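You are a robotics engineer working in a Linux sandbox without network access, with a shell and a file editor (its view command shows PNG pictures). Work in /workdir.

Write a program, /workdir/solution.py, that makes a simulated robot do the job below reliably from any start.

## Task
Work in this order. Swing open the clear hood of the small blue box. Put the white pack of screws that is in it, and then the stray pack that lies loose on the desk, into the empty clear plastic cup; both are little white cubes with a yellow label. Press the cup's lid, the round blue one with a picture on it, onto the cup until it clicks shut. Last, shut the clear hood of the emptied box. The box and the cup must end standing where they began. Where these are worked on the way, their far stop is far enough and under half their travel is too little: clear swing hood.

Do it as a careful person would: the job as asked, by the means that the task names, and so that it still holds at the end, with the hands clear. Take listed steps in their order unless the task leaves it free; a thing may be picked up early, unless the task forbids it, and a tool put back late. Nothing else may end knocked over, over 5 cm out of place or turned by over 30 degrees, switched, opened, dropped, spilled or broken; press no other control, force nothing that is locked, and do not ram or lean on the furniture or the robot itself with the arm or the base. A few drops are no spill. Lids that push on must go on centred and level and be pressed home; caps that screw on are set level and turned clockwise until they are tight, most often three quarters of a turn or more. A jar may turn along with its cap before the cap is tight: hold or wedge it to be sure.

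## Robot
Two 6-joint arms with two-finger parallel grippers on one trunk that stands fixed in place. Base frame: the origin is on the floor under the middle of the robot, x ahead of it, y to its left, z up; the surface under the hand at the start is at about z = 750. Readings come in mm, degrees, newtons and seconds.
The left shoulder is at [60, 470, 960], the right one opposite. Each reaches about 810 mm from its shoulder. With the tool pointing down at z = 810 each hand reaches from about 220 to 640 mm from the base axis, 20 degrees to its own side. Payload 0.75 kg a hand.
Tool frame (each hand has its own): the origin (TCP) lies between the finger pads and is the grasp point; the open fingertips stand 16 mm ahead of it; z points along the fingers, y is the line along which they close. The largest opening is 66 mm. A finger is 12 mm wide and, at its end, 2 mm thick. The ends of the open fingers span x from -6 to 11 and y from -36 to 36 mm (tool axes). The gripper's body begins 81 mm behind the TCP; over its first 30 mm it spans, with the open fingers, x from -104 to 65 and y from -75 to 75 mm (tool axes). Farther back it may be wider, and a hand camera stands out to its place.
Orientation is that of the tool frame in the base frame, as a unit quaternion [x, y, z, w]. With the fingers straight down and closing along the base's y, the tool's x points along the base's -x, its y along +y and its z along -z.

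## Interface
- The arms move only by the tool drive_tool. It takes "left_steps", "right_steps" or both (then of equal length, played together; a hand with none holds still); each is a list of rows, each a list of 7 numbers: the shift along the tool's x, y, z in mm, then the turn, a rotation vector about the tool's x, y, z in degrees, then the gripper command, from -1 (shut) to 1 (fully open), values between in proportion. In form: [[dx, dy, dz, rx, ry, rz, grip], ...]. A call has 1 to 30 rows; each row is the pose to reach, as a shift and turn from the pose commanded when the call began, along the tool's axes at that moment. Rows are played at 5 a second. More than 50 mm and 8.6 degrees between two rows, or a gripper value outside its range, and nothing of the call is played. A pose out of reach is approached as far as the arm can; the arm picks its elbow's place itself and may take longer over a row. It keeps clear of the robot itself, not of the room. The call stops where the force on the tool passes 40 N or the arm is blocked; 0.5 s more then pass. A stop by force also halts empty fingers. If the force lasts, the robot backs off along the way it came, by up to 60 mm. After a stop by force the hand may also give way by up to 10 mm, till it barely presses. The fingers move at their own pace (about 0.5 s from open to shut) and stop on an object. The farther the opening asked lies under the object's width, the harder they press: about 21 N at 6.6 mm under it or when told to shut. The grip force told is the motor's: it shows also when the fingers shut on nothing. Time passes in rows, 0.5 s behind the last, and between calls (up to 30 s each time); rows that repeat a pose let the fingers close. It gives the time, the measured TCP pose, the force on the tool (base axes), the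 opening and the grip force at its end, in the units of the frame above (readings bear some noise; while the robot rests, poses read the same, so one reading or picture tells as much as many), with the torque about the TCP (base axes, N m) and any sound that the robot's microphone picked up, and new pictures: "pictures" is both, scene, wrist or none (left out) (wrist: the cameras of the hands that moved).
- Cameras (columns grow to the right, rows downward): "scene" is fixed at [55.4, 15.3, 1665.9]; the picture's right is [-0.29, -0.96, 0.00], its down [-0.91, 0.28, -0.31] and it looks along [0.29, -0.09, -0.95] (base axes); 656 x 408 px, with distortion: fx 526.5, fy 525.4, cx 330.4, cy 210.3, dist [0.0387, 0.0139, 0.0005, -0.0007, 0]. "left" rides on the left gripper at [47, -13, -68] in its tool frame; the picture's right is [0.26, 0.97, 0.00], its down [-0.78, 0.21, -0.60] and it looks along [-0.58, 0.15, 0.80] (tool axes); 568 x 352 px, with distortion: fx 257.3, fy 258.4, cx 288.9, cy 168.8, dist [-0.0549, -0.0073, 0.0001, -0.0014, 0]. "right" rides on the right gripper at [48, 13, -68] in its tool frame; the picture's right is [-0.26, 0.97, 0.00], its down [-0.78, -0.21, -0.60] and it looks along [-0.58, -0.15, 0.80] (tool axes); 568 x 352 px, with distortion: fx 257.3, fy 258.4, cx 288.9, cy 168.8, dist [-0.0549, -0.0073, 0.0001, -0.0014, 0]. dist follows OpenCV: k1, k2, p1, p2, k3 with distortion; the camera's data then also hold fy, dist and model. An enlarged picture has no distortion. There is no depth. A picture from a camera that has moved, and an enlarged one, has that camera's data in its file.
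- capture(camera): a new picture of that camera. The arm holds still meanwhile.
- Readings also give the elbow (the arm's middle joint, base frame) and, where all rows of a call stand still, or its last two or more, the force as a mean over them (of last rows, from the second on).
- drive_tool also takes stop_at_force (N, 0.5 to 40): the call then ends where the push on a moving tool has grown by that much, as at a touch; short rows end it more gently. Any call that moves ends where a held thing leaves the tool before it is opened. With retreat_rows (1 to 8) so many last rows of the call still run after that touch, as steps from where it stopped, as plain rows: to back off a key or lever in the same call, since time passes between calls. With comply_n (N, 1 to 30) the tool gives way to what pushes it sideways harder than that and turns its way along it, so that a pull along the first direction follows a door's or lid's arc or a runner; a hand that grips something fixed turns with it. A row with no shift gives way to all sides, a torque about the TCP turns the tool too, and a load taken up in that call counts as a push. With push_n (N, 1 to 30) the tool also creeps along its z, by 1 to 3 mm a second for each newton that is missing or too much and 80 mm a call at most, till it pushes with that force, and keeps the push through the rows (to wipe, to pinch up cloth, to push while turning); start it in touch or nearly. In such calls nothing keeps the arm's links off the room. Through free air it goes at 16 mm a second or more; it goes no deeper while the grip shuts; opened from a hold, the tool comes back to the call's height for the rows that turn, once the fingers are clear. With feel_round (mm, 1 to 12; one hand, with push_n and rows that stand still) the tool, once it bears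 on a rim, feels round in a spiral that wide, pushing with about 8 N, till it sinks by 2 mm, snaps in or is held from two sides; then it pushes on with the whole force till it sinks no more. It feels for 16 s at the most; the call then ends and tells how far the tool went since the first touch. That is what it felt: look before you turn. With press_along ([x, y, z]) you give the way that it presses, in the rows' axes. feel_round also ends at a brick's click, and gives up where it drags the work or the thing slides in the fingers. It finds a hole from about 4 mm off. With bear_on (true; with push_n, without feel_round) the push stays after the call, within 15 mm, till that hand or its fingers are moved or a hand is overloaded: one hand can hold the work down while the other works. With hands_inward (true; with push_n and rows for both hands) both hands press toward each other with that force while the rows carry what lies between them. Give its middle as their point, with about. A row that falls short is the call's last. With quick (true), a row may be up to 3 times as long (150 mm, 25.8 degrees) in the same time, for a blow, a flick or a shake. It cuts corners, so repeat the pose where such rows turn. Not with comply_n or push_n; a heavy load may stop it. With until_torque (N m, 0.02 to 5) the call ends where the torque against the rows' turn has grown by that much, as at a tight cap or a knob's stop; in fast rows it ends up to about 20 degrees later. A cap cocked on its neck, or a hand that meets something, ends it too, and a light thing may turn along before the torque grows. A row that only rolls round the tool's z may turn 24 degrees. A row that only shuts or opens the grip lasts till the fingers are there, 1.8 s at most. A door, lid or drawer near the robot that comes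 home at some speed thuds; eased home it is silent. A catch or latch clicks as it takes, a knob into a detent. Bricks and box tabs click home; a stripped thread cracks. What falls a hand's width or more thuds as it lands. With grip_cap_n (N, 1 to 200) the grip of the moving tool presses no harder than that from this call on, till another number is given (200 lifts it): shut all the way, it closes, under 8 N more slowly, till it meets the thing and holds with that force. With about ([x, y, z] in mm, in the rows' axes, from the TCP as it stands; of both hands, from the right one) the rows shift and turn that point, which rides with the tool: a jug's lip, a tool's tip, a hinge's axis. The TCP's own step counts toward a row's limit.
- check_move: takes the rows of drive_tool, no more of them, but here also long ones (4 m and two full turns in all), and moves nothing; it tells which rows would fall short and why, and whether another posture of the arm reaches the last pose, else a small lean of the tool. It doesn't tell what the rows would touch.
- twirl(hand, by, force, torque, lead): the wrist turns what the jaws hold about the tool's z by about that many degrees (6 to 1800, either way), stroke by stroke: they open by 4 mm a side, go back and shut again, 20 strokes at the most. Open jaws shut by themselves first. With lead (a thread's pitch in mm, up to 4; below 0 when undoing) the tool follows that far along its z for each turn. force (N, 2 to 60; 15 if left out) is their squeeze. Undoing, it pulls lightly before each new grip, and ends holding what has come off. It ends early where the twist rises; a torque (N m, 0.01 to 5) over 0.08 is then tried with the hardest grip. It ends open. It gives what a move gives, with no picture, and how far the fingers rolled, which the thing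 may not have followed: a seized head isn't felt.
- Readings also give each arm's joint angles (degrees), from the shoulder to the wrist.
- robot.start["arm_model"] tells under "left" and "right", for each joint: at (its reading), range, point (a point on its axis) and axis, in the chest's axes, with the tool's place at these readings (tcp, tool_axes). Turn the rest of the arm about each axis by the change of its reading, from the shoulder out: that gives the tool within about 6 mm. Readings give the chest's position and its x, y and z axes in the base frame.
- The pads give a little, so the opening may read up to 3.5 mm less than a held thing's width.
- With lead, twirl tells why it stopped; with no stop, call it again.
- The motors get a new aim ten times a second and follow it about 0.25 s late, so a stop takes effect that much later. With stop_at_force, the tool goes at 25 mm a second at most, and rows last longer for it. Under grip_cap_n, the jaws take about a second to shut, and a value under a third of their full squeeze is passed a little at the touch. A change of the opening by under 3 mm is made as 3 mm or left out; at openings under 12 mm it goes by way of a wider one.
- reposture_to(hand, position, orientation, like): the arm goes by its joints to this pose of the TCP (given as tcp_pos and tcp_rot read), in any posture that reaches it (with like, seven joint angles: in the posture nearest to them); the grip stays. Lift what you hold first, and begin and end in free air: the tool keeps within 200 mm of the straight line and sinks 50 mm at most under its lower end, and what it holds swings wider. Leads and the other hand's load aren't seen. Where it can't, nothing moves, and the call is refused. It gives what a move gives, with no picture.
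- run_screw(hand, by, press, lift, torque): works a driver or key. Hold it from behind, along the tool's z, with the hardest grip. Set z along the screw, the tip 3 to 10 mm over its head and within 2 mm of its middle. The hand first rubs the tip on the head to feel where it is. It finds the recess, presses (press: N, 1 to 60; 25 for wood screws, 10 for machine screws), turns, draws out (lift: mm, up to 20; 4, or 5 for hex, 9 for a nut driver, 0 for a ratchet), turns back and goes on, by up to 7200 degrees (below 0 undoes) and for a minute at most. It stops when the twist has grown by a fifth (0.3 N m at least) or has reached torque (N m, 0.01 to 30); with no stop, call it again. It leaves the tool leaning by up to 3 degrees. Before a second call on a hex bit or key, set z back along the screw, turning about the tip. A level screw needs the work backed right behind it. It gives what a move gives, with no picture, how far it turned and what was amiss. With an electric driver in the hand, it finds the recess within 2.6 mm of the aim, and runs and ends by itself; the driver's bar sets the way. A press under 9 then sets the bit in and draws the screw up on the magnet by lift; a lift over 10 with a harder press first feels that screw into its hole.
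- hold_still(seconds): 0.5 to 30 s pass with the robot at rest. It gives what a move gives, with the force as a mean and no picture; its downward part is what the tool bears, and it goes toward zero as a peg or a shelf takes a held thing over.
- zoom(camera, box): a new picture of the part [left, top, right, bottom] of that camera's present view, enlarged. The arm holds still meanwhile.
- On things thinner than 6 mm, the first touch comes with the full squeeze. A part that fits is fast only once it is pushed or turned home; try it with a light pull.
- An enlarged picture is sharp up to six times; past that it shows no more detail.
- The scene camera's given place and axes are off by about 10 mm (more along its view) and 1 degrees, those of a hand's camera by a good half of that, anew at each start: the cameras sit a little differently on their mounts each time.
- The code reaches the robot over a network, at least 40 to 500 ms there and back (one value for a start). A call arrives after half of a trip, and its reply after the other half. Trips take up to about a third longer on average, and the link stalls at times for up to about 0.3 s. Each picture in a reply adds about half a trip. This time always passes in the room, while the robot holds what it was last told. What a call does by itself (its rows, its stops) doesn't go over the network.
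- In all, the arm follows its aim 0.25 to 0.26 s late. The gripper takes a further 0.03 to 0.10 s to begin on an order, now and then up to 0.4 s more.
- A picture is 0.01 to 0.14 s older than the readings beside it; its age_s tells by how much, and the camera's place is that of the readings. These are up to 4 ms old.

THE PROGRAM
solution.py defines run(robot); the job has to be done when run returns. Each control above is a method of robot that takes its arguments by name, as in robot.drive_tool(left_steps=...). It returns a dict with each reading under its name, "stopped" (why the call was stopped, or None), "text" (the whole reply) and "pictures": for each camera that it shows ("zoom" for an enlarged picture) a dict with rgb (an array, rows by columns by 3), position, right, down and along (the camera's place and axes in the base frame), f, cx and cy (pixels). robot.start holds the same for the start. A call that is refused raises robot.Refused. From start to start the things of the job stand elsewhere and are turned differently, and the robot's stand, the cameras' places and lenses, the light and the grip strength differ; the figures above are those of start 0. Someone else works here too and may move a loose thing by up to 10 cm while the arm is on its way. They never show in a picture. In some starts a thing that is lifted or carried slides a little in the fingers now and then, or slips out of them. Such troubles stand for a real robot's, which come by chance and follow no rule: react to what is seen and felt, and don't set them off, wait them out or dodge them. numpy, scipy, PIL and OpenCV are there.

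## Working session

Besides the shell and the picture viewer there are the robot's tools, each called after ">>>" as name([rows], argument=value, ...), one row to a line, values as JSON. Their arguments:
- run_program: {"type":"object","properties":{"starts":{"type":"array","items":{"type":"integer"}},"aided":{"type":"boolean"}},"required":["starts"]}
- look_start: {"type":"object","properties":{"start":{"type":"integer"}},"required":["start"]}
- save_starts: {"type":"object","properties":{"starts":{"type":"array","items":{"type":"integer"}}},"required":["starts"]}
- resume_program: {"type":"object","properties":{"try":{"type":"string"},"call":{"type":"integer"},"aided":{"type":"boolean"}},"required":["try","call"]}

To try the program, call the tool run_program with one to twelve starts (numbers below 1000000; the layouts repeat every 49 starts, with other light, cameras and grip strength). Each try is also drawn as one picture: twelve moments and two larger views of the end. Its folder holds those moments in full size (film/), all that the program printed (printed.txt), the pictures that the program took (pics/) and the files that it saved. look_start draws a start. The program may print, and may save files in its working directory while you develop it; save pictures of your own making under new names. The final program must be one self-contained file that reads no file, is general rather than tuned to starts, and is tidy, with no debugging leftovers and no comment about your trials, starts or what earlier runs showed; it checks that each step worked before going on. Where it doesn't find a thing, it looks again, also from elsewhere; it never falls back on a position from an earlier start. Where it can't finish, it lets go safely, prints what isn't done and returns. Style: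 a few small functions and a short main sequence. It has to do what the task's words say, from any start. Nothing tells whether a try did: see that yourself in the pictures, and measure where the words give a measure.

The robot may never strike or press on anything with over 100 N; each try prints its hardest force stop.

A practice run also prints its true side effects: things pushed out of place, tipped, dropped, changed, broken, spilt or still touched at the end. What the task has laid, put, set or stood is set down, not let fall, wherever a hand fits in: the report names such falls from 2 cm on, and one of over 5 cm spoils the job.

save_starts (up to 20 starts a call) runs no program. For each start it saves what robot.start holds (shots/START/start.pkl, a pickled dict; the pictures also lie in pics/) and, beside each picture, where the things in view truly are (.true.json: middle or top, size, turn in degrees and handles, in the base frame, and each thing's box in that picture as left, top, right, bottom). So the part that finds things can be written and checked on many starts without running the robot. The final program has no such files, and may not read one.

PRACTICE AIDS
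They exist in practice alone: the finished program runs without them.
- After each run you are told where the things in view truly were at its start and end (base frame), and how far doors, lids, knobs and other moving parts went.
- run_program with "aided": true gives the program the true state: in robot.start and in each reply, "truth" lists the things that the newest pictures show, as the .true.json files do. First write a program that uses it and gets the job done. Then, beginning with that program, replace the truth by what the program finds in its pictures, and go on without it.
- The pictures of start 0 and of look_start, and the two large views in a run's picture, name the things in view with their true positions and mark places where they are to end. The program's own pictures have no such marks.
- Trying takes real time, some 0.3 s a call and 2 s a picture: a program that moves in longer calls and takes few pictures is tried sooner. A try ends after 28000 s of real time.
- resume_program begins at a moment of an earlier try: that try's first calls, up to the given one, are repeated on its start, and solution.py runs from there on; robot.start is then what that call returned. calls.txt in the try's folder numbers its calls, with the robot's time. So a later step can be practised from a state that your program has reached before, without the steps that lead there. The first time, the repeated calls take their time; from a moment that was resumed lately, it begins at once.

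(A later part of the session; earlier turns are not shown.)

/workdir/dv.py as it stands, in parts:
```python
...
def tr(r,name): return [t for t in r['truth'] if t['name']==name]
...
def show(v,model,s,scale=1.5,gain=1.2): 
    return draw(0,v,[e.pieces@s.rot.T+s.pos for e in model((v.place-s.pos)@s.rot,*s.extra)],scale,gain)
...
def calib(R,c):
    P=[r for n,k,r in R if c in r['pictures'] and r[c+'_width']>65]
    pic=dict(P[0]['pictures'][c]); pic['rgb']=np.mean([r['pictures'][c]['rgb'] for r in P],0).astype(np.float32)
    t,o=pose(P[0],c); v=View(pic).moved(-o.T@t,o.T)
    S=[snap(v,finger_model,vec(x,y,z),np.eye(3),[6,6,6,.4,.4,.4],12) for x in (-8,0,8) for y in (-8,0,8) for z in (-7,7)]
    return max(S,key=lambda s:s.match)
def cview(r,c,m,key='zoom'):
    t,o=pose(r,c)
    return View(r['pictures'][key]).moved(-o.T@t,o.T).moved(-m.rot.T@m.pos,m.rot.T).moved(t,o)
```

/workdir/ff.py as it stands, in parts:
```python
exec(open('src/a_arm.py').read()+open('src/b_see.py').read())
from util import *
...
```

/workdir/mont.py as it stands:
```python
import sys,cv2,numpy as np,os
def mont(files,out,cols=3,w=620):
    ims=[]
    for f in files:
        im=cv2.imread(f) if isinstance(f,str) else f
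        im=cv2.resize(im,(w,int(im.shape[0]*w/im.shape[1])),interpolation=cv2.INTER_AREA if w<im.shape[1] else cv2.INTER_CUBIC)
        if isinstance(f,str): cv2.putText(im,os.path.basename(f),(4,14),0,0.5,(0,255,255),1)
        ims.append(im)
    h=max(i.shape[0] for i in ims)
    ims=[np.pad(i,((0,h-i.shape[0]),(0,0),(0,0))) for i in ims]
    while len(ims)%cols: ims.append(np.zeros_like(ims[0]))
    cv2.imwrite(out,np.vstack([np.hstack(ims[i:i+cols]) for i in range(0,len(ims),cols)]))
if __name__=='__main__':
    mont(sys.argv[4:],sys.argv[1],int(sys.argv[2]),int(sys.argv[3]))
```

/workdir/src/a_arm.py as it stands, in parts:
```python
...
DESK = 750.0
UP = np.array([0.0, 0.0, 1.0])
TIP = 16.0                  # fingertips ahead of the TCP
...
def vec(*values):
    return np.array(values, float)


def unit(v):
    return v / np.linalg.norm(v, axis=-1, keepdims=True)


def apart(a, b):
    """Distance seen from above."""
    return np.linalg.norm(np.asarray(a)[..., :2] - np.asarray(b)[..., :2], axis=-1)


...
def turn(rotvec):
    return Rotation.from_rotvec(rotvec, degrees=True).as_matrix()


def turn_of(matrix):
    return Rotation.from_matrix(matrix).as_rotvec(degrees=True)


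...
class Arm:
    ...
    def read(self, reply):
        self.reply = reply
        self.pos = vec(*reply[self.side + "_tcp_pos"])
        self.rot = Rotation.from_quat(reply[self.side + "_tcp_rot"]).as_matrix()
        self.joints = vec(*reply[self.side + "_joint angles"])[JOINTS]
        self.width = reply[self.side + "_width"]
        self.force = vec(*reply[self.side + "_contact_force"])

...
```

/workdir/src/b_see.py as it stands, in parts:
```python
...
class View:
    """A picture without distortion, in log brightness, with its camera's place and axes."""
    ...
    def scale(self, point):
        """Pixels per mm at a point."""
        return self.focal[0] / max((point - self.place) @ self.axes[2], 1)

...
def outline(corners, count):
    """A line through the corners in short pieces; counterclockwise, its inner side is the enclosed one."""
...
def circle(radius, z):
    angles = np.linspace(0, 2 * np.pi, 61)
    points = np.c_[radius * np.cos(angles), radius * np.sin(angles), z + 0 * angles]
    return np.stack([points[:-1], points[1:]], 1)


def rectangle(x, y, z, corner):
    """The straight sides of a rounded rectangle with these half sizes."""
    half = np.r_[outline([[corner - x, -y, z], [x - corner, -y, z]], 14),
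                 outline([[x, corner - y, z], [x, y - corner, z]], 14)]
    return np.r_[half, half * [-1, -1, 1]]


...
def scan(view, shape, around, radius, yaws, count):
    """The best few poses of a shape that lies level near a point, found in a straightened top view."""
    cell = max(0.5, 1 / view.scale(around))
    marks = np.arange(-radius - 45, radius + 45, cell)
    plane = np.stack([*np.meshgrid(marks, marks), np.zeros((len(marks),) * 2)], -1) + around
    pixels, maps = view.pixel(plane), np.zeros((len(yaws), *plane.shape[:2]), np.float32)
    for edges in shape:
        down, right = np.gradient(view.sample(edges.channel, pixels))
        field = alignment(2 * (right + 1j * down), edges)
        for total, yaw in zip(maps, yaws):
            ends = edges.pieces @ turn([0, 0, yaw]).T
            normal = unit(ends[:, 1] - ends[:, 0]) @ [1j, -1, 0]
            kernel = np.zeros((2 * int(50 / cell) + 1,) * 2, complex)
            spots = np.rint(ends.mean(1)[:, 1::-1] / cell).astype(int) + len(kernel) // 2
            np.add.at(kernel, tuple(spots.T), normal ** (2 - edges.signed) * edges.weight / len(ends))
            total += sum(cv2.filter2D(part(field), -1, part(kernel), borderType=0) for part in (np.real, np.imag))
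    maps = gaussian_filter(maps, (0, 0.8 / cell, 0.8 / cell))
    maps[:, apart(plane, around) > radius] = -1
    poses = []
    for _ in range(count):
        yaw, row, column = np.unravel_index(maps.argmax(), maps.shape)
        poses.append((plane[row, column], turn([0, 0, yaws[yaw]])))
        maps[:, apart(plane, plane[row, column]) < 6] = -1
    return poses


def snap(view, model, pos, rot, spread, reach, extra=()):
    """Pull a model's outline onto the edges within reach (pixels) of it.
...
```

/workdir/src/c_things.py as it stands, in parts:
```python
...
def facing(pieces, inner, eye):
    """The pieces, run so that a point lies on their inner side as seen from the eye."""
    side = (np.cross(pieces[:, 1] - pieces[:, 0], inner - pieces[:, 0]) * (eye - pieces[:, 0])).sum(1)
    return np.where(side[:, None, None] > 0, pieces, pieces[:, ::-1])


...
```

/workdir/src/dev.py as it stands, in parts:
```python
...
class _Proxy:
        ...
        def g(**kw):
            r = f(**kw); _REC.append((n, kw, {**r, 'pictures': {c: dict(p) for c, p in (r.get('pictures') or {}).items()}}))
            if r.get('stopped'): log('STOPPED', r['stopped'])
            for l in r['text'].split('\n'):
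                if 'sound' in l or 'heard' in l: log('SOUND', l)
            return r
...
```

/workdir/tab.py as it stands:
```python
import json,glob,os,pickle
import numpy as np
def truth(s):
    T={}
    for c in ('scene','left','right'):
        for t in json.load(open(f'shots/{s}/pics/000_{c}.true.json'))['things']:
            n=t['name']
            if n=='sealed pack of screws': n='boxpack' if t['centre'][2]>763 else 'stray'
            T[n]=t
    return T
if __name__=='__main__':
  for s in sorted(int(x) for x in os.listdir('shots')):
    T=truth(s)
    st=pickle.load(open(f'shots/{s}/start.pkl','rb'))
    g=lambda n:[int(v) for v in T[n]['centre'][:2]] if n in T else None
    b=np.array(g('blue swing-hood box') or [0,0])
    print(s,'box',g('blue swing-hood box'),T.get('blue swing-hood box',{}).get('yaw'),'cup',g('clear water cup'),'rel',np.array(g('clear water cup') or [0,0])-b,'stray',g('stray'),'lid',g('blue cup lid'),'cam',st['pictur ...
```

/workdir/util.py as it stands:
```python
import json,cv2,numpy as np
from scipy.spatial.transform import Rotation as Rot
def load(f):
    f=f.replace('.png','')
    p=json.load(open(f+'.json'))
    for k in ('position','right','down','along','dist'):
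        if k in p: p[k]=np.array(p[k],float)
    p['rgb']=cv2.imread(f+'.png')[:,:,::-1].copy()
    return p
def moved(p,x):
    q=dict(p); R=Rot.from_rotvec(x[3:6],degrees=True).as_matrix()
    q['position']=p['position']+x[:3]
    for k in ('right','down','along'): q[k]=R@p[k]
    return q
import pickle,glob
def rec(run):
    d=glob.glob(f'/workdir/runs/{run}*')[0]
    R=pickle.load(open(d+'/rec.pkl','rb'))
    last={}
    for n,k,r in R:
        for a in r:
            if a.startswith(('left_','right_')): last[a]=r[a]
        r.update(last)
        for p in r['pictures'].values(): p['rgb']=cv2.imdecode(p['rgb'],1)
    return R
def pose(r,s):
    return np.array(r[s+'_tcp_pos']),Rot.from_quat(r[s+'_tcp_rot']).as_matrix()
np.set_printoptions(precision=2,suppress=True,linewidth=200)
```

View /workdir/v/a.jpg

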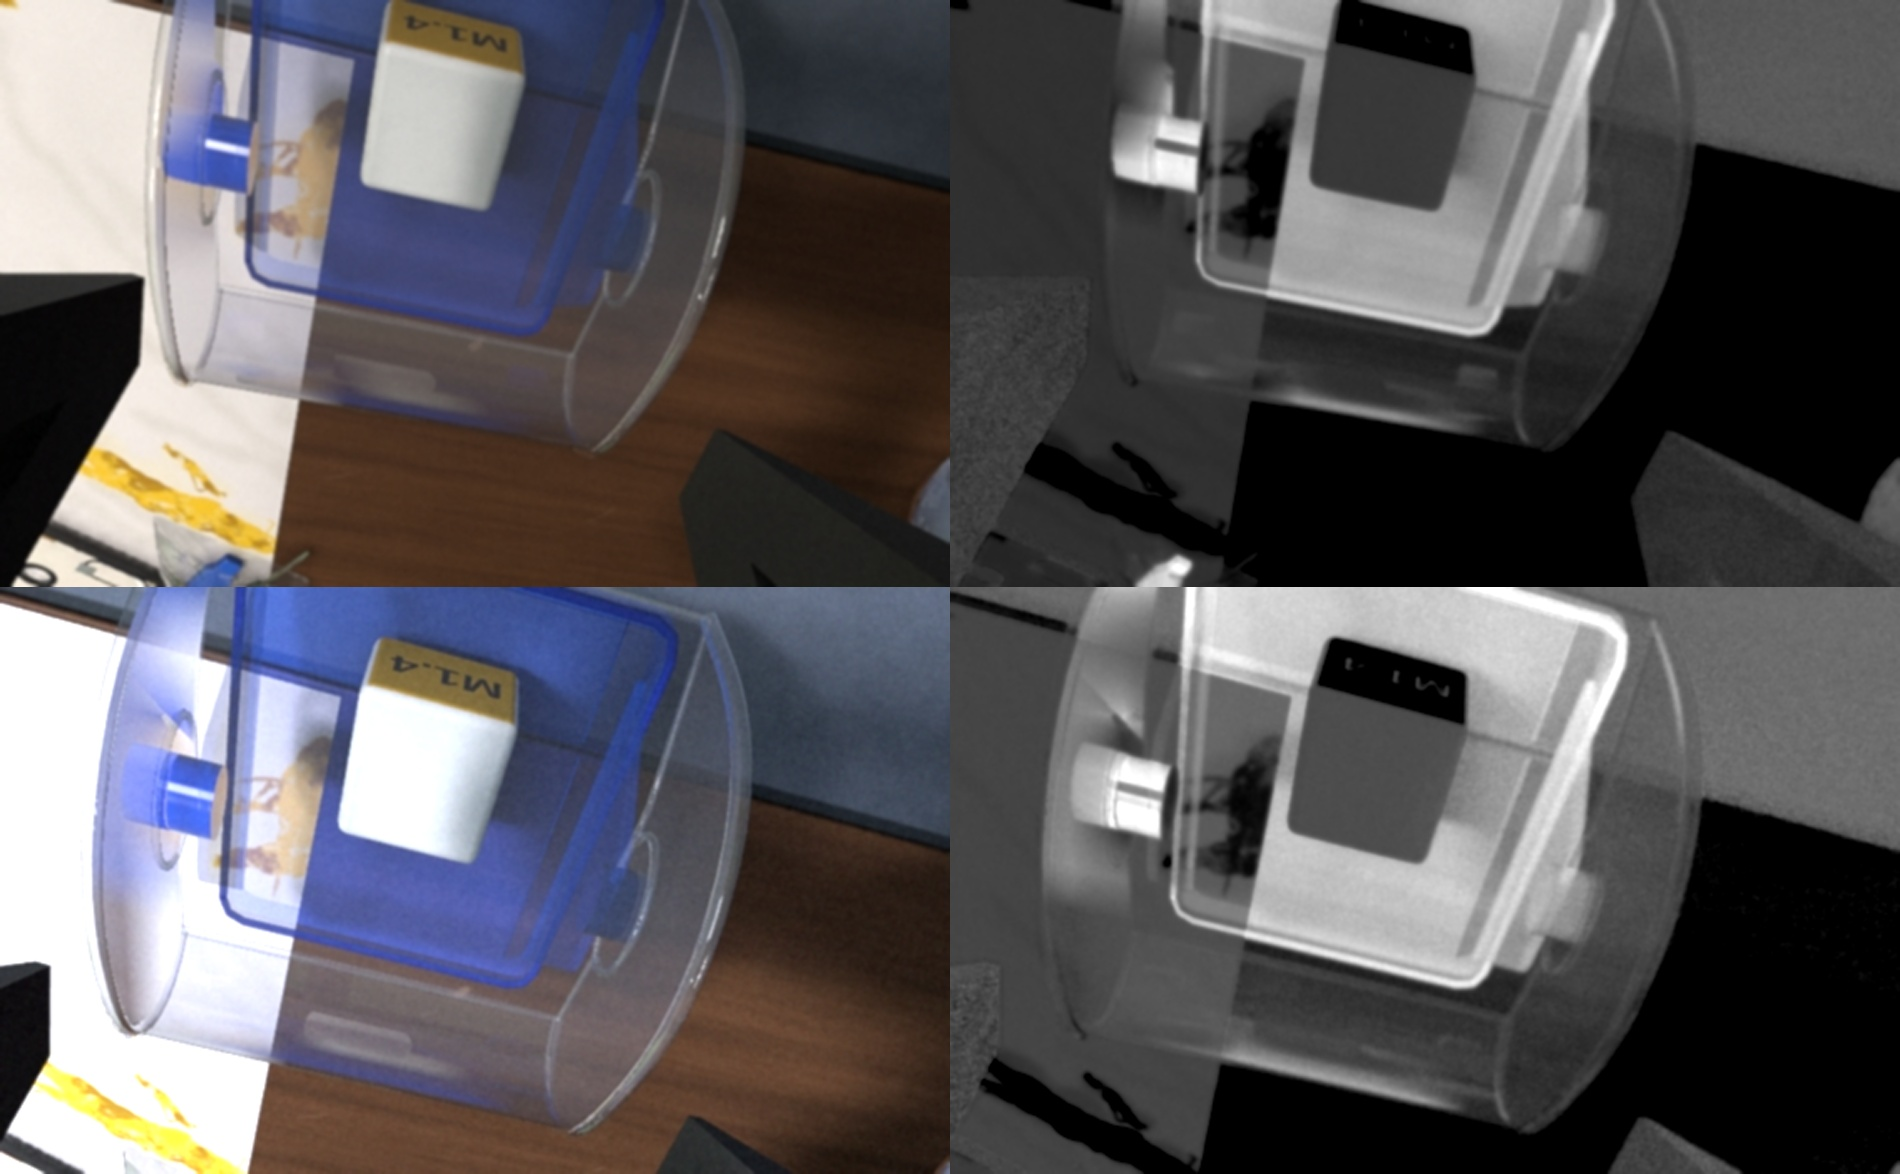

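```bash
cd /workdir; cat > t4.py <<'E'
from dv import *
import pickle,glob
B=[]
for d in sorted(glob.glob('runs/00[89]*')+glob.glob('runs/01[01]*')):
    if not os.path.exists(d+'/rec.pkl'): continue
    R=rec(d[5:]); 
    m=calib(R,'left')
    for i,(n,k,r) in enumerate(R):
        key='zoom' if n=='zoom' and k['camera']=='left' else None
        if not key: continue
        h=tr(r,'clear swing hood'); b=tr(r,'blue swing-hood box')
        if not h: continue
        t,o=pose(r,'left'); P=vec(*h[0]['pivot'])
        if apart(t,P)>60: continue
        B.append((d[5:],i,cview(r,'left',m,key).__dict__,P,h[0]['now'],h[0]['axis'],(t,o)))
        print(d[5:],i,round(m.match,2),t-P,h[0]['now'],r['left_width'])
pickle.dump(B,open('/tmp/B.pkl','wb'))
E
python t4.py
```

```text
011_start0 12 0.76 [-14.8   3.8 128.3] -0.0 66.0
011_start0 14 0.76 [-14.5  -0.9  83.7] -0.0 66.0
011_start13 12 0.78 [-15.2  -1.9 128.6] -0.0 65.9
011_start13 14 0.78 [-15.7  -1.1  86.6] -0.0 65.9
011_start21 12 0.77 [-17.   -0.4 127. ] -0.0 66.1
011_start21 14 0.77 [-14.4  -2.5  84.2] -0.0 66.1
011_start24 12 0.78 [-16.3  -0.6 127.5] -0.0 66.0
011_start24 14 0.78 [-14.5  -1.9  87. ] -0.0 66.0
011_start30 12 0.79 [-12.8   1.7 120.9] -0.0 65.9
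011_start30 14 0.79 [-14.6   3.9  77.1] -0.0 65.9
011_start37 12 0.78 [-14.7   0.4 129.4] -0.0 66.0
011_start37 14 0.78 [-16.1   0.3  83.3] -0.0 66.0
011_start7 12 0.76 [-16.5  -1.  129.3] -0.0 66.0
011_start7 14 0.76 [-16.6  -0.7  82.1] -0.0 66.0
```

```bash
cd /workdir; cat > t5.py <<'E'
from dv import *
import pickle
def mk(d):
    v=View.__new__(View); v.__dict__=d; return v
B=[(s,i,mk(d),P,a,ax,p) for s,i,d,P,a,ax,p in pickle.load(open('/tmp/B.pkl','rb'))]
PROF=np.array([(-35,-26),(-35.5,-10),(-35,0),(-34,10),(-31.5,20),(-27,29),(-20,35),(-12,38.5),(-5,39),(3,38),(12,35),(20,31),(28,25),(34,17),(36,10),(35,2),(30,-4.5)])
def box(eye,x0=-32,x1=45,hy=33,z=-30,pr=6,hw=37,sx=1,sz=1):
    tray=rectangle((x1-x0)/2,hy,z,6)+[(x0+x1)/2,0,0]
    side=unit(np.cross([0,1,0],eye if np.ndim(eye) else UP))*pr
    pins=np.concatenate([facing(outline([[0,29*w,0],[0,35*w,0]],5)+side*k,vec(0,0,0),eye) for w in(1,-1) for k in (1,-1)])
    hood=np.concatenate([outline([(x*sx,hw*w,z*sz) for x,z in PROF],40) for w in (1,-1)])
    return [Edges(tray,'blue',True,.04,.5),Edges(pins,'blue',True,.04,.2),Edges(hood,'grey',False,.02,.3)]
ims=[];EX=[]
for s,i,v,P,a,ax,p in B:
    t=box(UP)[0]; c=scan(v,[t._replace(pieces=t.pieces+[0,0,30])],P-[0,0,30],40,range(-20,21,5),3)
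    X=[snap(v,box,p+[0,0,30],o,[5,5,.3,3,3,5,1,1,1,1,1,1,.03,.03],12,(-32,45,33,-30,6,37,1,1)) for p,o in c]
    x=max(X,key=lambda s:s.match); EX.append(x.extra)
    print(s,i,x.pos-P,turn_of(x.rot),x.extra,round(x.match,2))
    if i==14: ims.append(show(v,box,x))
print(np.median(EX,0))
mont(ims[:4],'v/a.jpg',2,850)
E
python t5.py
```

```text
Traceback (most recent call last):
  File "/workdir/t5.py", line 15, in <module>
    t=box(UP)[0]; c=scan(v,[t._replace(pieces=t.pieces+[0,0,30])],P-[0,0,30],40,range(-20,21,5),3)
                    ~~~~^^^^^^^^^^^^^^^^^^^^^^^^^^^^^^^^^^^^^^^^^^^^^^^^^^^^^^^^^^^^^^^^^^^^^^^^^^
  File "<string>", line 102, in scan
IndexError: index 202 is out of bounds for axis 1 with size 201
```

```bash
cd /workdir; python - <<'E'
s=open('src/b_see.py').read()
s=s.replace("""    marks = np.arange(-radius - 45, radius + 45, cell)
""","""    size = max(apart(edges.pieces, [0, 0]).max() for edges in shape) + 2
    marks = np.arange(-radius - size, radius + size, cell)
""").replace("int(50 / cell)","int(size / cell)")
open('src/b_see.py','w').write(s)
E
python t5.py
```

```text
011_start0 12 [ -0.74 -11.99  -0.01] [ 1.36 -0.13  4.07] [-32.    45.08  32.51 -30.06   5.44  36.8    1.     1.  ] 0.28
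011_start0 14 [-2.11 -2.02  0.05] [-1.28  0.27  3.08] [-32.    45.02  34.61 -29.61   5.41  37.55   1.01   1.  ] 0.46
011_start13 12 [20.17 10.56  0.02] [ 0.05 -0.65 -7.96] [-32.83  45.31  33.19 -30.04   6.43  37.     1.     1.  ] 0.27
011_start13 14 [0.19 3.67 0.01] [-1.38 -0.15 -7.57] [-32.26  45.3   32.26 -30.19   5.39  37.25   1.     1.01] 0.4
011_start21 12 [ 7.69 -6.48 -0.03] [-0.76 -0.02  2.53] [-32.    44.69  32.93 -30.22   6.26  35.79   1.01   0.99] 0.37
011_start21 14 [ 3.77 -6.31 -0.02] [-1.08 -2.14  1.56] [-31.93  45.32  32.71 -29.82   5.59  36.32   1.     1.01] 0.37
011_start24 12 [31.08 -2.46 -0.02] [-0.82 -0.63 -4.43] [-31.78  44.91  32.8  -30.13   5.22  36.57   1.     1.  ] 0.3
011_start24 14 [ 2.94 -2.97  0.07] [-1.25 -3.23 -5.15] [-32.65  45.41  32.42 -30.11   5.33  38.42   1.     1.02] 0.5
011_start30 12 [27.01  7.89 -0.  ] [-1.18 -2.31 -4.75] [-31.79  45.16  33.05 -29.73   5.35  37.26   1.     1.  ] 0.25
011_start30 14 [ 1.79 -8.24  0.02] [-2.47 -2.39 -4.53] [-32.01  45.24  32.17 -30.08   5.48  37.7    1.02   1.  ] 0.32
011_start37 12 [ 2.88 -6.1  -0.04] [-0.96 -1.96  0.76] [-32.    45.26  32.66 -29.92   5.52  35.14   1.     1.  ] 0.37
011_start37 14 [ 2.09 -4.64  0.04] [-3.   -1.64 -0.42] [-32.71  45.52  32.59 -29.97   5.43  37.73   1.01   1.01] 0.41
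011_start7 12 [-6.03 -7.51 -0.02] [0.11 1.88 2.63] [-32.    44.83  32.23 -30.23   5.47  36.7    1.     1.  ] 0.31
011_start7 14 [-4.11 -4.43  0.  ] [-1.01  1.56  2.5 ] [-32.49  44.92  31.92 -30.42   5.37  37.32   0.99   1.  ] 0.31
[-32.    45.2   32.63 -30.07   5.43  37.13   1.     1.  ]
```

View /workdir/v/a.jpg

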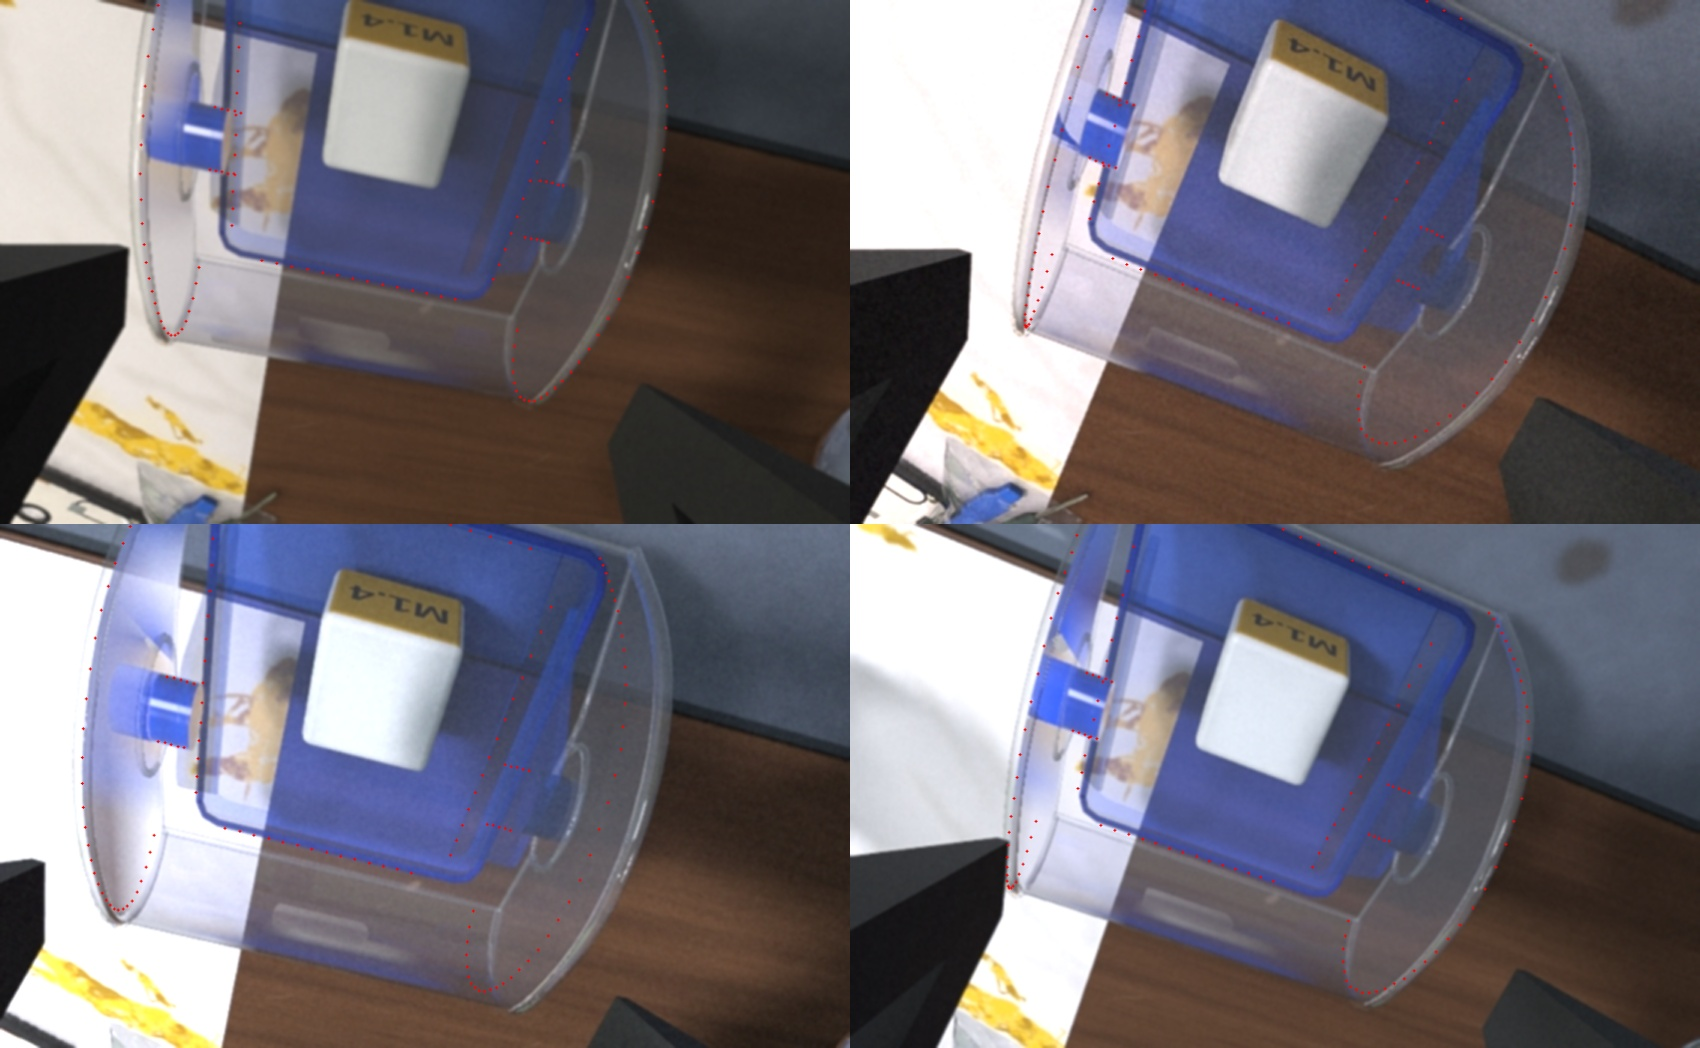

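```bash
cd /workdir; python - <<'E'
s=open('t5.py').read()
s=s.replace("x1=45,hy=33,z=-30,pr=6,hw=37","x1=46,hy=36.5,z=-30,pr=5.5,hw=40").replace("(-32,45,33,-30,6,37,1,1)","(-32,46,36.5,-30,5.5,40,1,1)").replace("[0,29*w,0],[0,35*w,0]","[0,32*w,0],[0,38*w,0]").replace("[5,5,.3,3,3,5,1,1,1,1,1,1,.03,.03],12","[5,5,.3,3,3,5,2,2,2,2,1,2,.05,.05],15")
open('t5.py','w').write(s)
E
python t5.py
```

```text
011_start0 12 [ -0.69 -14.66  -0.01] [0.14 0.63 3.98] [-32.    46.    35.9  -30.11   5.13  39.13   0.98   0.99] 0.25
011_start0 14 [-2.07 -2.63 -0.01] [-2.38  0.56  2.77] [-32.    45.88  36.32 -30.27   5.36  37.8    1.02   1.  ] 0.5
011_start13 12 [19.12  7.04  0.  ] [ 0.07 -0.59 -8.22] [-32.24  46.05  36.89 -30.27   5.57  40.02   1.     1.01] 0.3
011_start13 14 [1.57 6.27 0.02] [ 2.05  1.23 -7.57] [-33.    46.39  36.92 -30.52   5.47  38.07   1.03   1.01] 0.55
011_start21 12 [ 4.55 -2.52  0.01] [-0.38 -0.75  2.3 ] [-32.    46.44  37.12 -29.63   5.56  39.21   1.03   1.01] 0.55
011_start21 14 [ 3.38 -2.57  0.03] [-0.28 -1.14  2.33] [-33.48  46.64  37.2  -29.82   5.61  38.92   1.05   1.04] 0.62
011_start24 12 [6.64 1.27 0.01] [ 2.37 -1.87 -3.35] [-33.12  46.87  36.83 -29.84   5.48  38.6    1.02   1.  ] 0.61
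011_start24 14 [ 3.54 -0.98  0.  ] [ 2.48 -2.08 -3.79] [-32.59  46.45  36.57 -30.     5.41  38.25   1.02   1.  ] 0.63
011_start30 12 [27.59 12.97 -0.01] [-1.59 -0.89 -5.29] [-31.55  46.28  37.9  -29.51   5.26  38.09   1.     0.99] 0.31
011_start30 14 [ 1.77 -5.8   0.01] [-0.33 -1.39 -3.03] [-33.    46.5   36.85 -29.95   5.52  38.64   1.03   1.02] 0.51
011_start37 12 [ 3.04 -1.96  0.  ] [-0.67 -0.36  0.43] [-32.    46.45  36.91 -29.74   5.49  39.01   1.03   1.  ] 0.49
011_start37 14 [ 2.46 -2.08  0.02] [-0.52 -0.3   0.21] [-33.28  46.56  36.98 -29.87   5.46  38.79   1.04   1.03] 0.59
011_start7 12 [-6.47 -1.01 -0.01] [-2.68  2.23  1.47] [-32.    45.46  36.43 -30.43   5.33  38.08   1.01   0.99] 0.53
011_start7 14 [-4.59  1.08  0.  ] [-2.49  2.12  1.82] [-32.22  45.75  36.43 -30.41   5.34  37.79   1.03   1.01] 0.61
[-32.23  46.41  36.87 -29.97   5.46  38.62   1.02   1.01]
```

View /workdir/v/a.jpg

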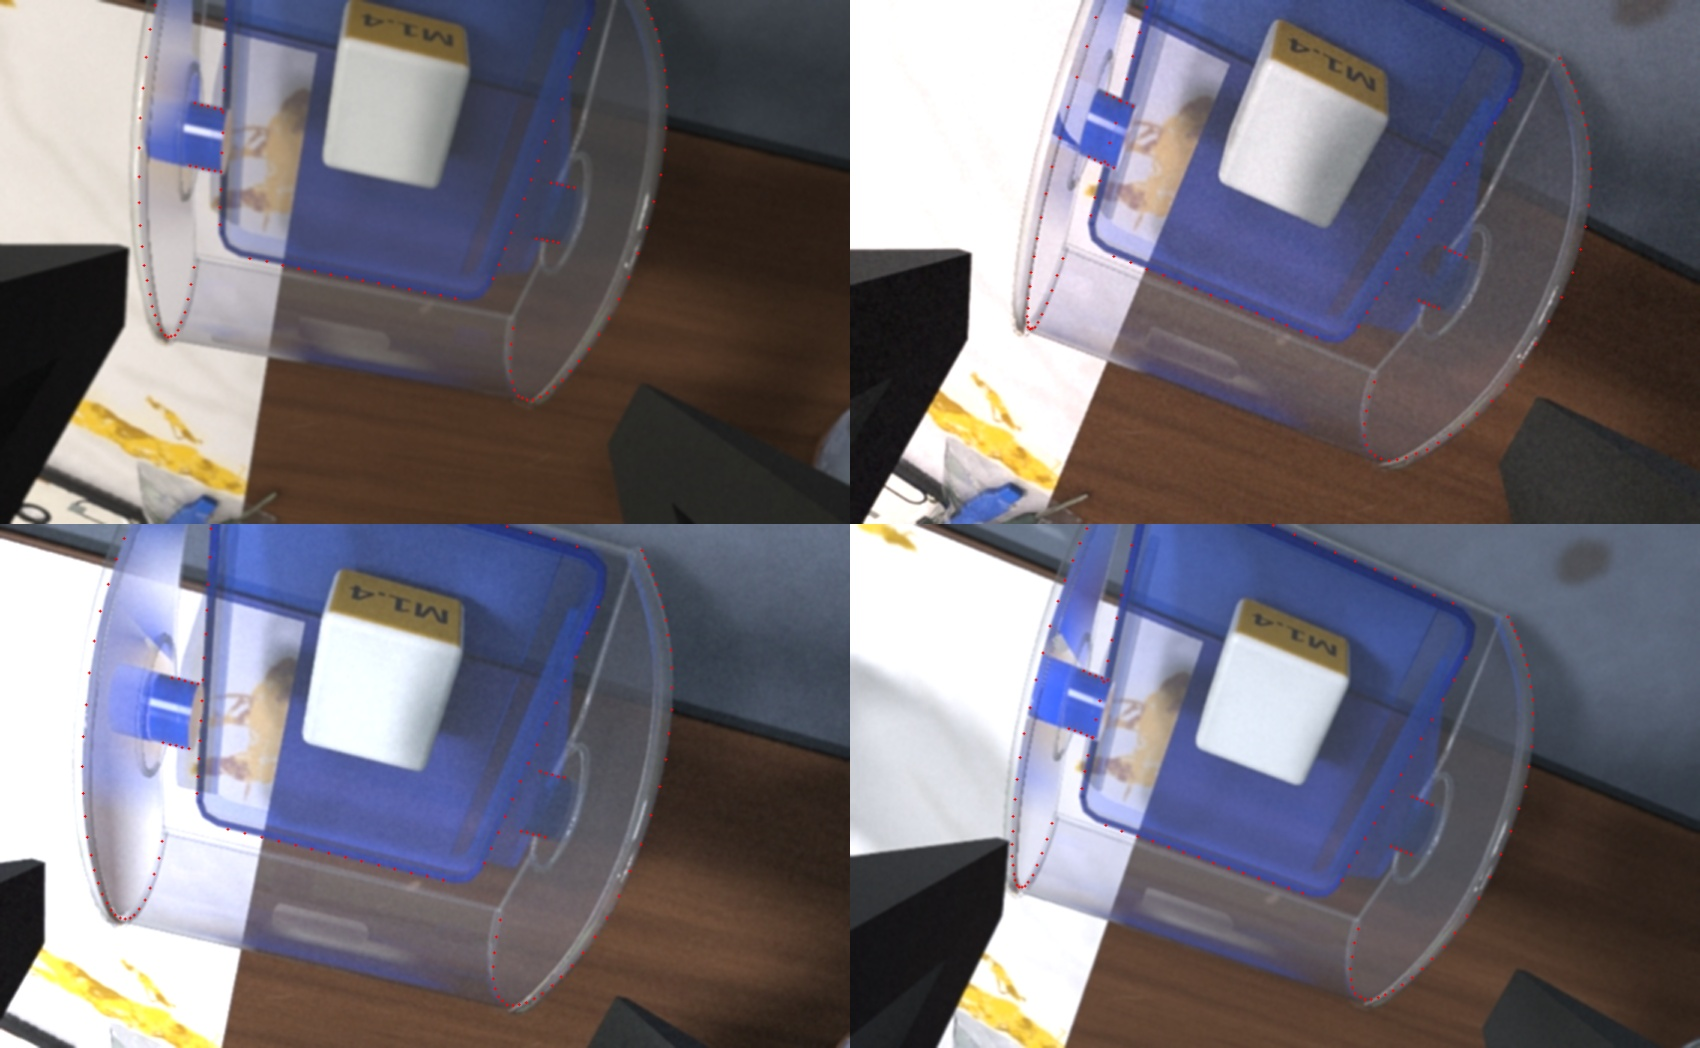

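```bash
cd /workdir
cat > src/c_things.py <<'E'


# ---------------------------------------------------------------- what the things look like

HINGE = 30.0                # the hood's axis above the tray's rim
HOOD_TRAVEL = 72.0
# The shut hood's arch from its lip to its back edge, (x, z) from the axis.
ARCH = np.array([(-35.9, -26.2), (-36.4, -10), (-35.9, 0), (-34.8, 10), (-32.3, 20.2), (-27.7, 29.3), (-20.5, 35.3),
                 (-12.3, 38.9), (-5, 39.4), (3, 38.4), (12.3, 35.3), (20.5, 31.3), (28.7, 25.2), (34.8, 17.2),
                 (36.9, 10), (35.9, 2), (30.7, -4.5)])


def facing(pieces, inner, eye):
    """The pieces, run so that a point lies on their inner side as seen from the eye."""
    side = (np.cross(pieces[:, 1] - pieces[:, 0], inner - pieces[:, 0]) * (eye - pieces[:, 0])).sum(1)
    return np.where(side[:, None, None] > 0, pieces, pieces[:, ::-1])


def finger_model(eye):
    """The dark open fingers, in the tool's axes."""
    sides = ([[15.3, 48.9, -18], [8.5, 35.2, 15]], [[7.5, 33, TIP], [-1, 33, TIP]], [[-2, 33.1, 15], [-13.5, 36.1, -18]])
    pieces = [facing(outline(np.multiply(side, [1, way, 1]), count), vec(3, 34.5 * way, 5), eye)[:, ::-1]
              for way in (1, -1) for side, count in zip(sides, (14, 8, 14))]
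    return [Edges(np.concatenate(pieces), "grey", True, 0.1, 1)]


def pack_model(eye):
    return [Edges(rectangle(12.85, 12.85, 0, 3), "grey", True, 0.06, 1)]


def cup_model(eye):
    return [Edges(circle(27.2, 0), "grey", False, 0.015, 0.65), Edges(circle(18.8, -88), "grey", False, 0.015, 0.35)]


def lid_model(eye):
    return [Edges(circle(19.25, 0), "red", True, 0.04, 0.3), Edges(circle(23.15, 0), "red", True, 0.04, 0.3),
            Edges(circle(31.45, -2), "blue", True, 0.04, 0.4)]


def box_model(eye, angle=0.0):
    """The blue tray and hinge pins, and the clear hood swung open by an angle."""
    hinge, side = HINGE * UP, 5.5 * unit(np.cross([0, 1, 0], eye - HINGE * UP))
    pins = [facing(outline([[0, 32 * way, HINGE], [0, 38 * way, HINGE]], 5) + side * k, hinge, eye)
            for way in (1, -1) for k in (1, -1)]
    arches = [outline(np.insert(ARCH, 1, y, 1), 36) for y in (-38.5, 38.5)]
    ends = [outline([[x, -36, z], [x, 36, z]], 16) for x, z in ARCH[[0, -1]]]
    ends += [outline([[-35, y, -25.6], [-14, y, -12.3]], 8) for y in (-38, 38)]
    arches, ends = (np.concatenate(part) @ turn([0, angle, 0]).T + hinge for part in (arches, ends))
    return [Edges(rectangle(39.4, 36.8, 0, 6) + [7, 0, 0], "blue", True, 0.04, 0.45),
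            Edges(np.concatenate(pins), "blue", True, 0.04, 0.15),
            Edges(arches, "grey", False, 0.02, 0.2), Edges(ends, "grey", False, 0.02, 0.2)]


# level: the height of a model's origin; yaws and extras: what is tried first; least: the match that counts.
Kind = namedtuple("Kind", "name model level radius yaws extras least")
PACK = Kind("pack", pack_model, DESK + 21.5, 19, range(-45, 45, 10), [()], 0.6)
CUP = Kind("cup", cup_model, DESK + 89.5, 28, [0], [()], 0.3)
LID = Kind("lid", lid_model, DESK + 116, 32, [0], [()], 0.5)
BOX = Kind("box", box_model, DESK + 8, 58, range(-24, 25, 6), [(a,) for a in (0, 18, 36, 54, 72)], 0.35)


def candidates(view, kind, near, radius, count):
    flat = [edges for edges in kind.model(500 * UP) if np.abs(edges.pieces[..., 2]).max() < 5]
    return scan(view, flat, near, radius, kind.yaws, count)


def recognise(view, kind, near, radius, lean=3.0):
    """The best sight of a thing near a point; its match tells whether it is there at all."""
    reach = np.clip(2.5 * view.scale(near), 3, 14)
    sights = [snap(view, kind.model, pos, rot, [5, 5, 1.5, lean, lean, 6] + [12] * len(extra), reach, extra)
              for pos, rot in candidates(view, kind, near, radius, 3) for extra in kind.extras]
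    return max(sights, key=lambda sight: sight.match)
E
cat > t6.py <<'E'
from dv import *
import pickle,json
from tab import truth
def places(T):
    return {'cup':T['clear water cup']['centre'],'lid':T['blue cup lid']['centre'],'pack':T['stray']['centre'],'box':T['clear swing hood']['pivot']}
L=[]
for s in (0,3,7,13,21,24,30,37):
    R=rec('011_start%d'%s); L.append((s,[r for n,k,r in R if n=='capture'][0]['pictures']['scene']))
for s in range(0,49,2):
    if s!=5: L.append((s,pickle.load(open(f'shots/{s}/start.pkl','rb'))['pictures']['scene']))
for s,p in L:
    v=View(p); T=truth(s); out=[]; t=time.time()
    try: P=places(T)
    except KeyError as e: print(s,'missing',e); continue
    for K in (BOX,LID,PACK,CUP):
        c=candidates(v,K,vec(400,-120,K.level),400,12)
        d=[apart(q,P[K.name]) for q,_ in c]
        k=[i for i,x in enumerate(d) if x<45]
        out.append(f"{K.name} {k[0] if k else '--'}")
    print(s,round(v.scale(vec(400,0,750)),2),out,round(time.time()-t,1))
E
python t6.py; grep -il "cup" runs/011_start13/* ; ls runs/011_start13
```

```text
0 0.54 ['box 0', 'lid 0', 'pack 0', 'cup 4'] 0.8
3 0.44 ['box 0', 'lid 0', 'pack 0', 'cup 7'] 0.5
7 0.58 ['box 0', 'lid 0', 'pack 0', 'cup 4'] 1.0
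13 0.43 ['box 0', 'lid 0', 'pack 0', 'cup 4'] 0.5
21 0.59 ['box 0', 'lid 0', 'pack 0', 'cup 7'] 1.0
24 0.53 ['box 0', 'lid 0', 'pack 1', 'cup --'] 0.7
30 0.41 ['box 1', 'lid 0', 'pack 0', 'cup 7'] 0.5
37 0.52 ['box 0', 'lid 0', 'pack 0', 'cup 4'] 0.8
0 0.54 ['box 0', 'lid 0', 'pack 0', 'cup 0'] 0.8
2 0.55 ['box 0', 'lid 0', 'pack 0', 'cup 1'] 1.0
4 0.53 ['box 0', 'lid 0', 'pack 0', 'cup 3'] 0.8
6 0.43 ['box 9', 'lid 0', 'pack 0', 'cup 10'] 0.5
8 0.54 ['box 0', 'lid 0', 'pack 0', 'cup 7'] 0.8
10 0.55 ['box 0', 'lid 0', 'pack 0', 'cup 3'] 0.9
12 0.4 ['box 0', 'lid 0', 'pack 0', 'cup 1'] 0.5
14 0.59 ['box 0', 'lid 0', 'pack 0', 'cup 4'] 1.0
16 0.52 ['box 0', 'lid 0', 'pack 0', 'cup 5'] 0.7
18 0.55 ['box 2', 'lid 0', 'pack 0', 'cup 4'] 0.8
20 0.57 ['box 0', 'lid 0', 'pack 0', 'cup 2'] 0.9
22 0.43 ['box 0', 'lid 0', 'pack 0', 'cup 1'] 0.5
24 0.53 ['box 0', 'lid 0', 'pack 1', 'cup --'] 0.7
26 0.58 ['box 2', 'lid 0', 'pack 0', 'cup 0'] 0.9
28 0.51 ['box 0', 'lid 0', 'pack 0', 'cup 8'] 0.7
30 0.41 ['box 1', 'lid 0', 'pack 0', 'cup 9'] 0.4
32 0.49 ['box 0', 'lid 0', 'pack 0', 'cup --'] 0.6
34 0.59 ['box 0', 'lid 0', 'pack 0', 'cup 3'] 0.9
36 0.52 ['box 0', 'lid 0', 'pack 0', 'cup 2'] 0.7
38 0.49 ['box 0', 'lid 0', 'pack 0', 'cup 2'] 0.7
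40 0.52 ['box 0', 'lid 0', 'pack 0', 'cup --'] 0.7
42 0.4 ['box 0', 'lid 0', 'pack 0', 'cup 2'] 0.4
44 0.61 ['box 1', 'lid 2', 'pack 0', 'cup 1'] 1.0
46 0.56 ['box 0', 'lid 0', 'pack 0', 'cup 0'] 0.9
48 0.54 ['box 0', 'lid 0', 'pack 0', 'cup 2'] 0.8
runs/011_start13/film.png
runs/011_start13/rec.pkl
runs/011_start13/solution.py
calls.txt
film
film.png
log.txt
pics
printed.txt
rec.pkl
solution.pygrep: runs/011_start13/film: Is a directory
grep: runs/011_start13/pics: Is a directory
```

```bash
cd /workdir; python - <<'E'
from dv import *
from tab import truth
st=pickle.load(open('shots/0/start.pkl','rb'))
print(np.array(st['arm_model']['left']['range']).tolist(),np.array(st['arm_model']['right']['range']).tolist())
for s in range(49):
    if s==5: continue
    T=truth(s); g=lambda n:vec(*T[n]['centre'][:2]) if n in T else vec(0,0)
    b=g('blue swing-hood box');c=g('clear water cup');k=g('stray');l=g('blue cup lid')
    st=pickle.load(open(f'shots/{s}/start.pkl','rb'))
    sh=vec(*st['chest position'])+st['arm_model']['right']['point'][1]
    print(s,b.astype(int),'cup',(c-b).astype(int),'R',int(apart(c,sh)),'L',int(apart(c,sh*[1,-1,1])),'pk',(k-b).astype(int),int(apart(k,sh)),'c-l',int(apart(c,l)),'k-l',int(apart(k,l)),'k-c',int(apart(k,c)),sh.astype(int) if s%8==0 else '')
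E
```

```text
[[-175.0, 175.0], [-104.0, 70.0], [0.0, 0.0], [2.0, 178.0], [-175.0, 175.0], [-105.0, 126.0], [-175.0, 175.0]] [[-175.0, 175.0], [-104.0, 70.0], [0.0, 0.0], [2.0, 178.0], [-175.0, 175.0], [-105.0, 126.0], [-175.0, 175.0]]
0 [429  75] cup [-92  38] R 645 L 452 pk [-140 -292] 341 c-l 365 k-l 96 k-c 333 [  60 -470  960]
1 [479  25] cup [-101  -83] R 520 L 616 pk [-242 -305] 259 c-l 247 k-l 194 k-c 262 
2 [479  75] cup [-42 -81] R 597 L 607 pk [-100 -360] 368 c-l 244 k-l 61 k-c 284 
3 [579 175] cup [-273 -124] R 576 L 485 pk [-174 -307] 483 c-l 300 k-l 126 k-c 208 
4 [479  75] cup [ -85 -242] R 450 L 719 pk [-193 -204] 409 c-l 90 k-l 188 k-c 114 
6 [479 125] cup [ -83 -206] R 514 L 645 pk [-133 -388] 353 c-l 123 k-l 105 k-c 188 
7 [479  25] cup [-100 -200] R 434 L 719 pk [-175 -210] 375 c-l 135 k-l 170 k-c 75 
8 [529 125] cup [ -99 -214] R 531 L 670 pk [-205 -244] 439 c-l 121 k-l 175 k-c 110 [  60 -470  960]
9 [529  75] cup [-121 -255] R 453 L 737 pk [-221 -407] 283 c-l 100 k-l 190 k-c 181 
10 [479  25] cup [-172 -109] R 458 L 606 pk [-195 -225] 350 c-l 248 k-l 176 k-c 118 
11 [479  75] cup [-176  -30] R 569 L 489 pk [-161 -356] 319 c-l 321 k-l 116 k-c 326 
12 [479  25] cup [-189 -210] R 366 L 694 pk [-191 -400] 246 c-l 181 k-l 160 k-c 190 
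13 [529  75] cup [-105 -187] R 510 L 686 pk [-209 -302] 355 c-l 148 k-l 161 k-c 155 
14 [529  25] cup [ -83 -194] R 489 L 746 pk [-222 -160] 416 c-l 135 k-l 239 k-c 143 
15 [479  75] cup [-130  -75] R 551 L 551 pk [-165 -163] 458 c-l 262 k-l 199 k-c 94 
16 [479  75] cup [ -76 -172] R 506 L 662 pk [-156 -145] 478 c-l 155 k-l 209 k-c 84 [  60 -470  960]
17 [579 175] cup [-196 -161] R 581 L 558 pk [-274 -197] 510 c-l 220 k-l 258 k-c 85 
18 [479  25] cup [-155 -177] R 413 L 675 pk [-216 -456] 206 c-l 182 k-l 212 k-c 285 
19 [479  75] cup [ -83 -250] R 446 L 727 pk [-171 -291] 354 c-l 82 k-l 126 k-c 97 
20 [529  75] cup [ -64 -109] R 595 L 646 pk [-183 -391] 324 c-l 216 k-l 149 k-c 306 
21 [529  25] cup [ -35 -157] R 550 L 742 pk [-156 -393] 329 c-l 168 k-l 126 k-c 265 
22 [529  75] cup [-119  -45] R 610 L 562 pk [-248 -263] 358 c-l 288 k-l 208 k-c 253 
23 [479  75] cup [-179 -259] R 373 L 696 pk [-187 -424] 261 c-l 145 k-l 169 k-c 165 
24 [529  75] cup [  37 -119] R 661 L 721 pk [-247 -338] 303 c-l 223 k-l 198 k-c 358 [  59 -470  960]
25 [479  25] cup [-231 -181] R 366 L 653 pk [-197 -369] 255 c-l 232 k-l 154 k-c 191 
26 [529 125] cup [-124    0] R 687 L 487 pk [-276 -256] 390 c-l 333 k-l 237 k-c 297 
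27 [479  75] cup [-113  -12] R 614 L 509 pk [-127 -157] 485 c-l 319 k-l 185 k-c 145 
28 [479  75] cup [ -66 -148] R 531 L 647 pk [-220 -152] 440 c-l 177 k-l 243 k-c 154 
29 [529 125] cup [ -92 -153] R 581 L 624 pk [ -91 -377] 436 c-l 177 k-l 66 k-c 224 
30 [0 0] cup [ 457 -217] R 470 L 793 pk [ 355 -293] 343 c-l 86 k-l 125 k-c 127 
31 [479 125] cup [-130    0] R 661 L 450 pk [-197 -159] 489 c-l 334 k-l 222 k-c 172 
32 [479 125] cup [-163 -336] R 364 L 727 pk [ -34 -420] 422 c-l 114 k-l 96 k-c 153 [  60 -470  959]
33 [529 125] cup [-122  -94] R 609 L 559 pk [-212 -279] 407 c-l 242 k-l 169 k-c 205 
34 [429 125] cup [ -52 -185] R 518 L 617 pk [-188 -431] 244 c-l 140 k-l 174 k-c 281 
35 [479  25] cup [ -39 -236] R 459 L 779 pk [-150 -322] 319 c-l 89 k-l 101 k-c 140 
36 [529  75] cup [-125  -79] R 579 L 585 pk [-136 -351] 385 c-l 257 k-l 90 k-c 272 
37 [529  75] cup [  22 -378] R 518 L 915 pk [-106 -323] 425 c-l 88 k-l 57 k-c 139 
38 [529 125] cup [-131    7] R 690 L 477 pk [ -95 -258] 503 c-l 341 k-l 81 k-c 267 
39 [479 125] cup [-171  -66] R 584 L 480 pk [-262 -413] 240 c-l 286 k-l 230 k-c 358 
40 [429  75] cup [-140 -126] R 477 L 569 pk [-185 -424] 220 c-l 218 k-l 168 k-c 301 [  60 -470  960]
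41 [529 125] cup [-188  -27] R 633 L 466 pk [-133 -340] 421 c-l 328 k-l 85 k-c 317 
42 [529  75] cup [-270 -226] R 376 L 652 pk [-177 -371] 339 c-l 242 k-l 136 k-c 172 
43 [479  75] cup [-111 -208] R 456 L 677 pk [-100 -465] 328 c-l 132 k-l 149 k-c 257 
44 [529  75] cup [-91 -45] R 626 L 580 pk [-208 -236] 404 c-l 283 k-l 182 k-c 223 
45 [429  75] cup [-163 -139] R 455 L 572 pk [ -49 -186] 480 c-l 218 k-l 139 k-c 123 
46 [429 125] cup [-136 -107] R 540 L 508 pk [ -60 -267] 450 c-l 234 k-l 59 k-c 177 
47 [529 125] cup [-191 -140] R 533 L 558 pk [-275 -207] 433 c-l 233 k-l 254 k-c 107 
48 [429 125] cup [-205  -78] R 542 L 453 pk [-127 -248] 423 c-l 292 k-l 109 k-c 187 [  59 -470  960]
```

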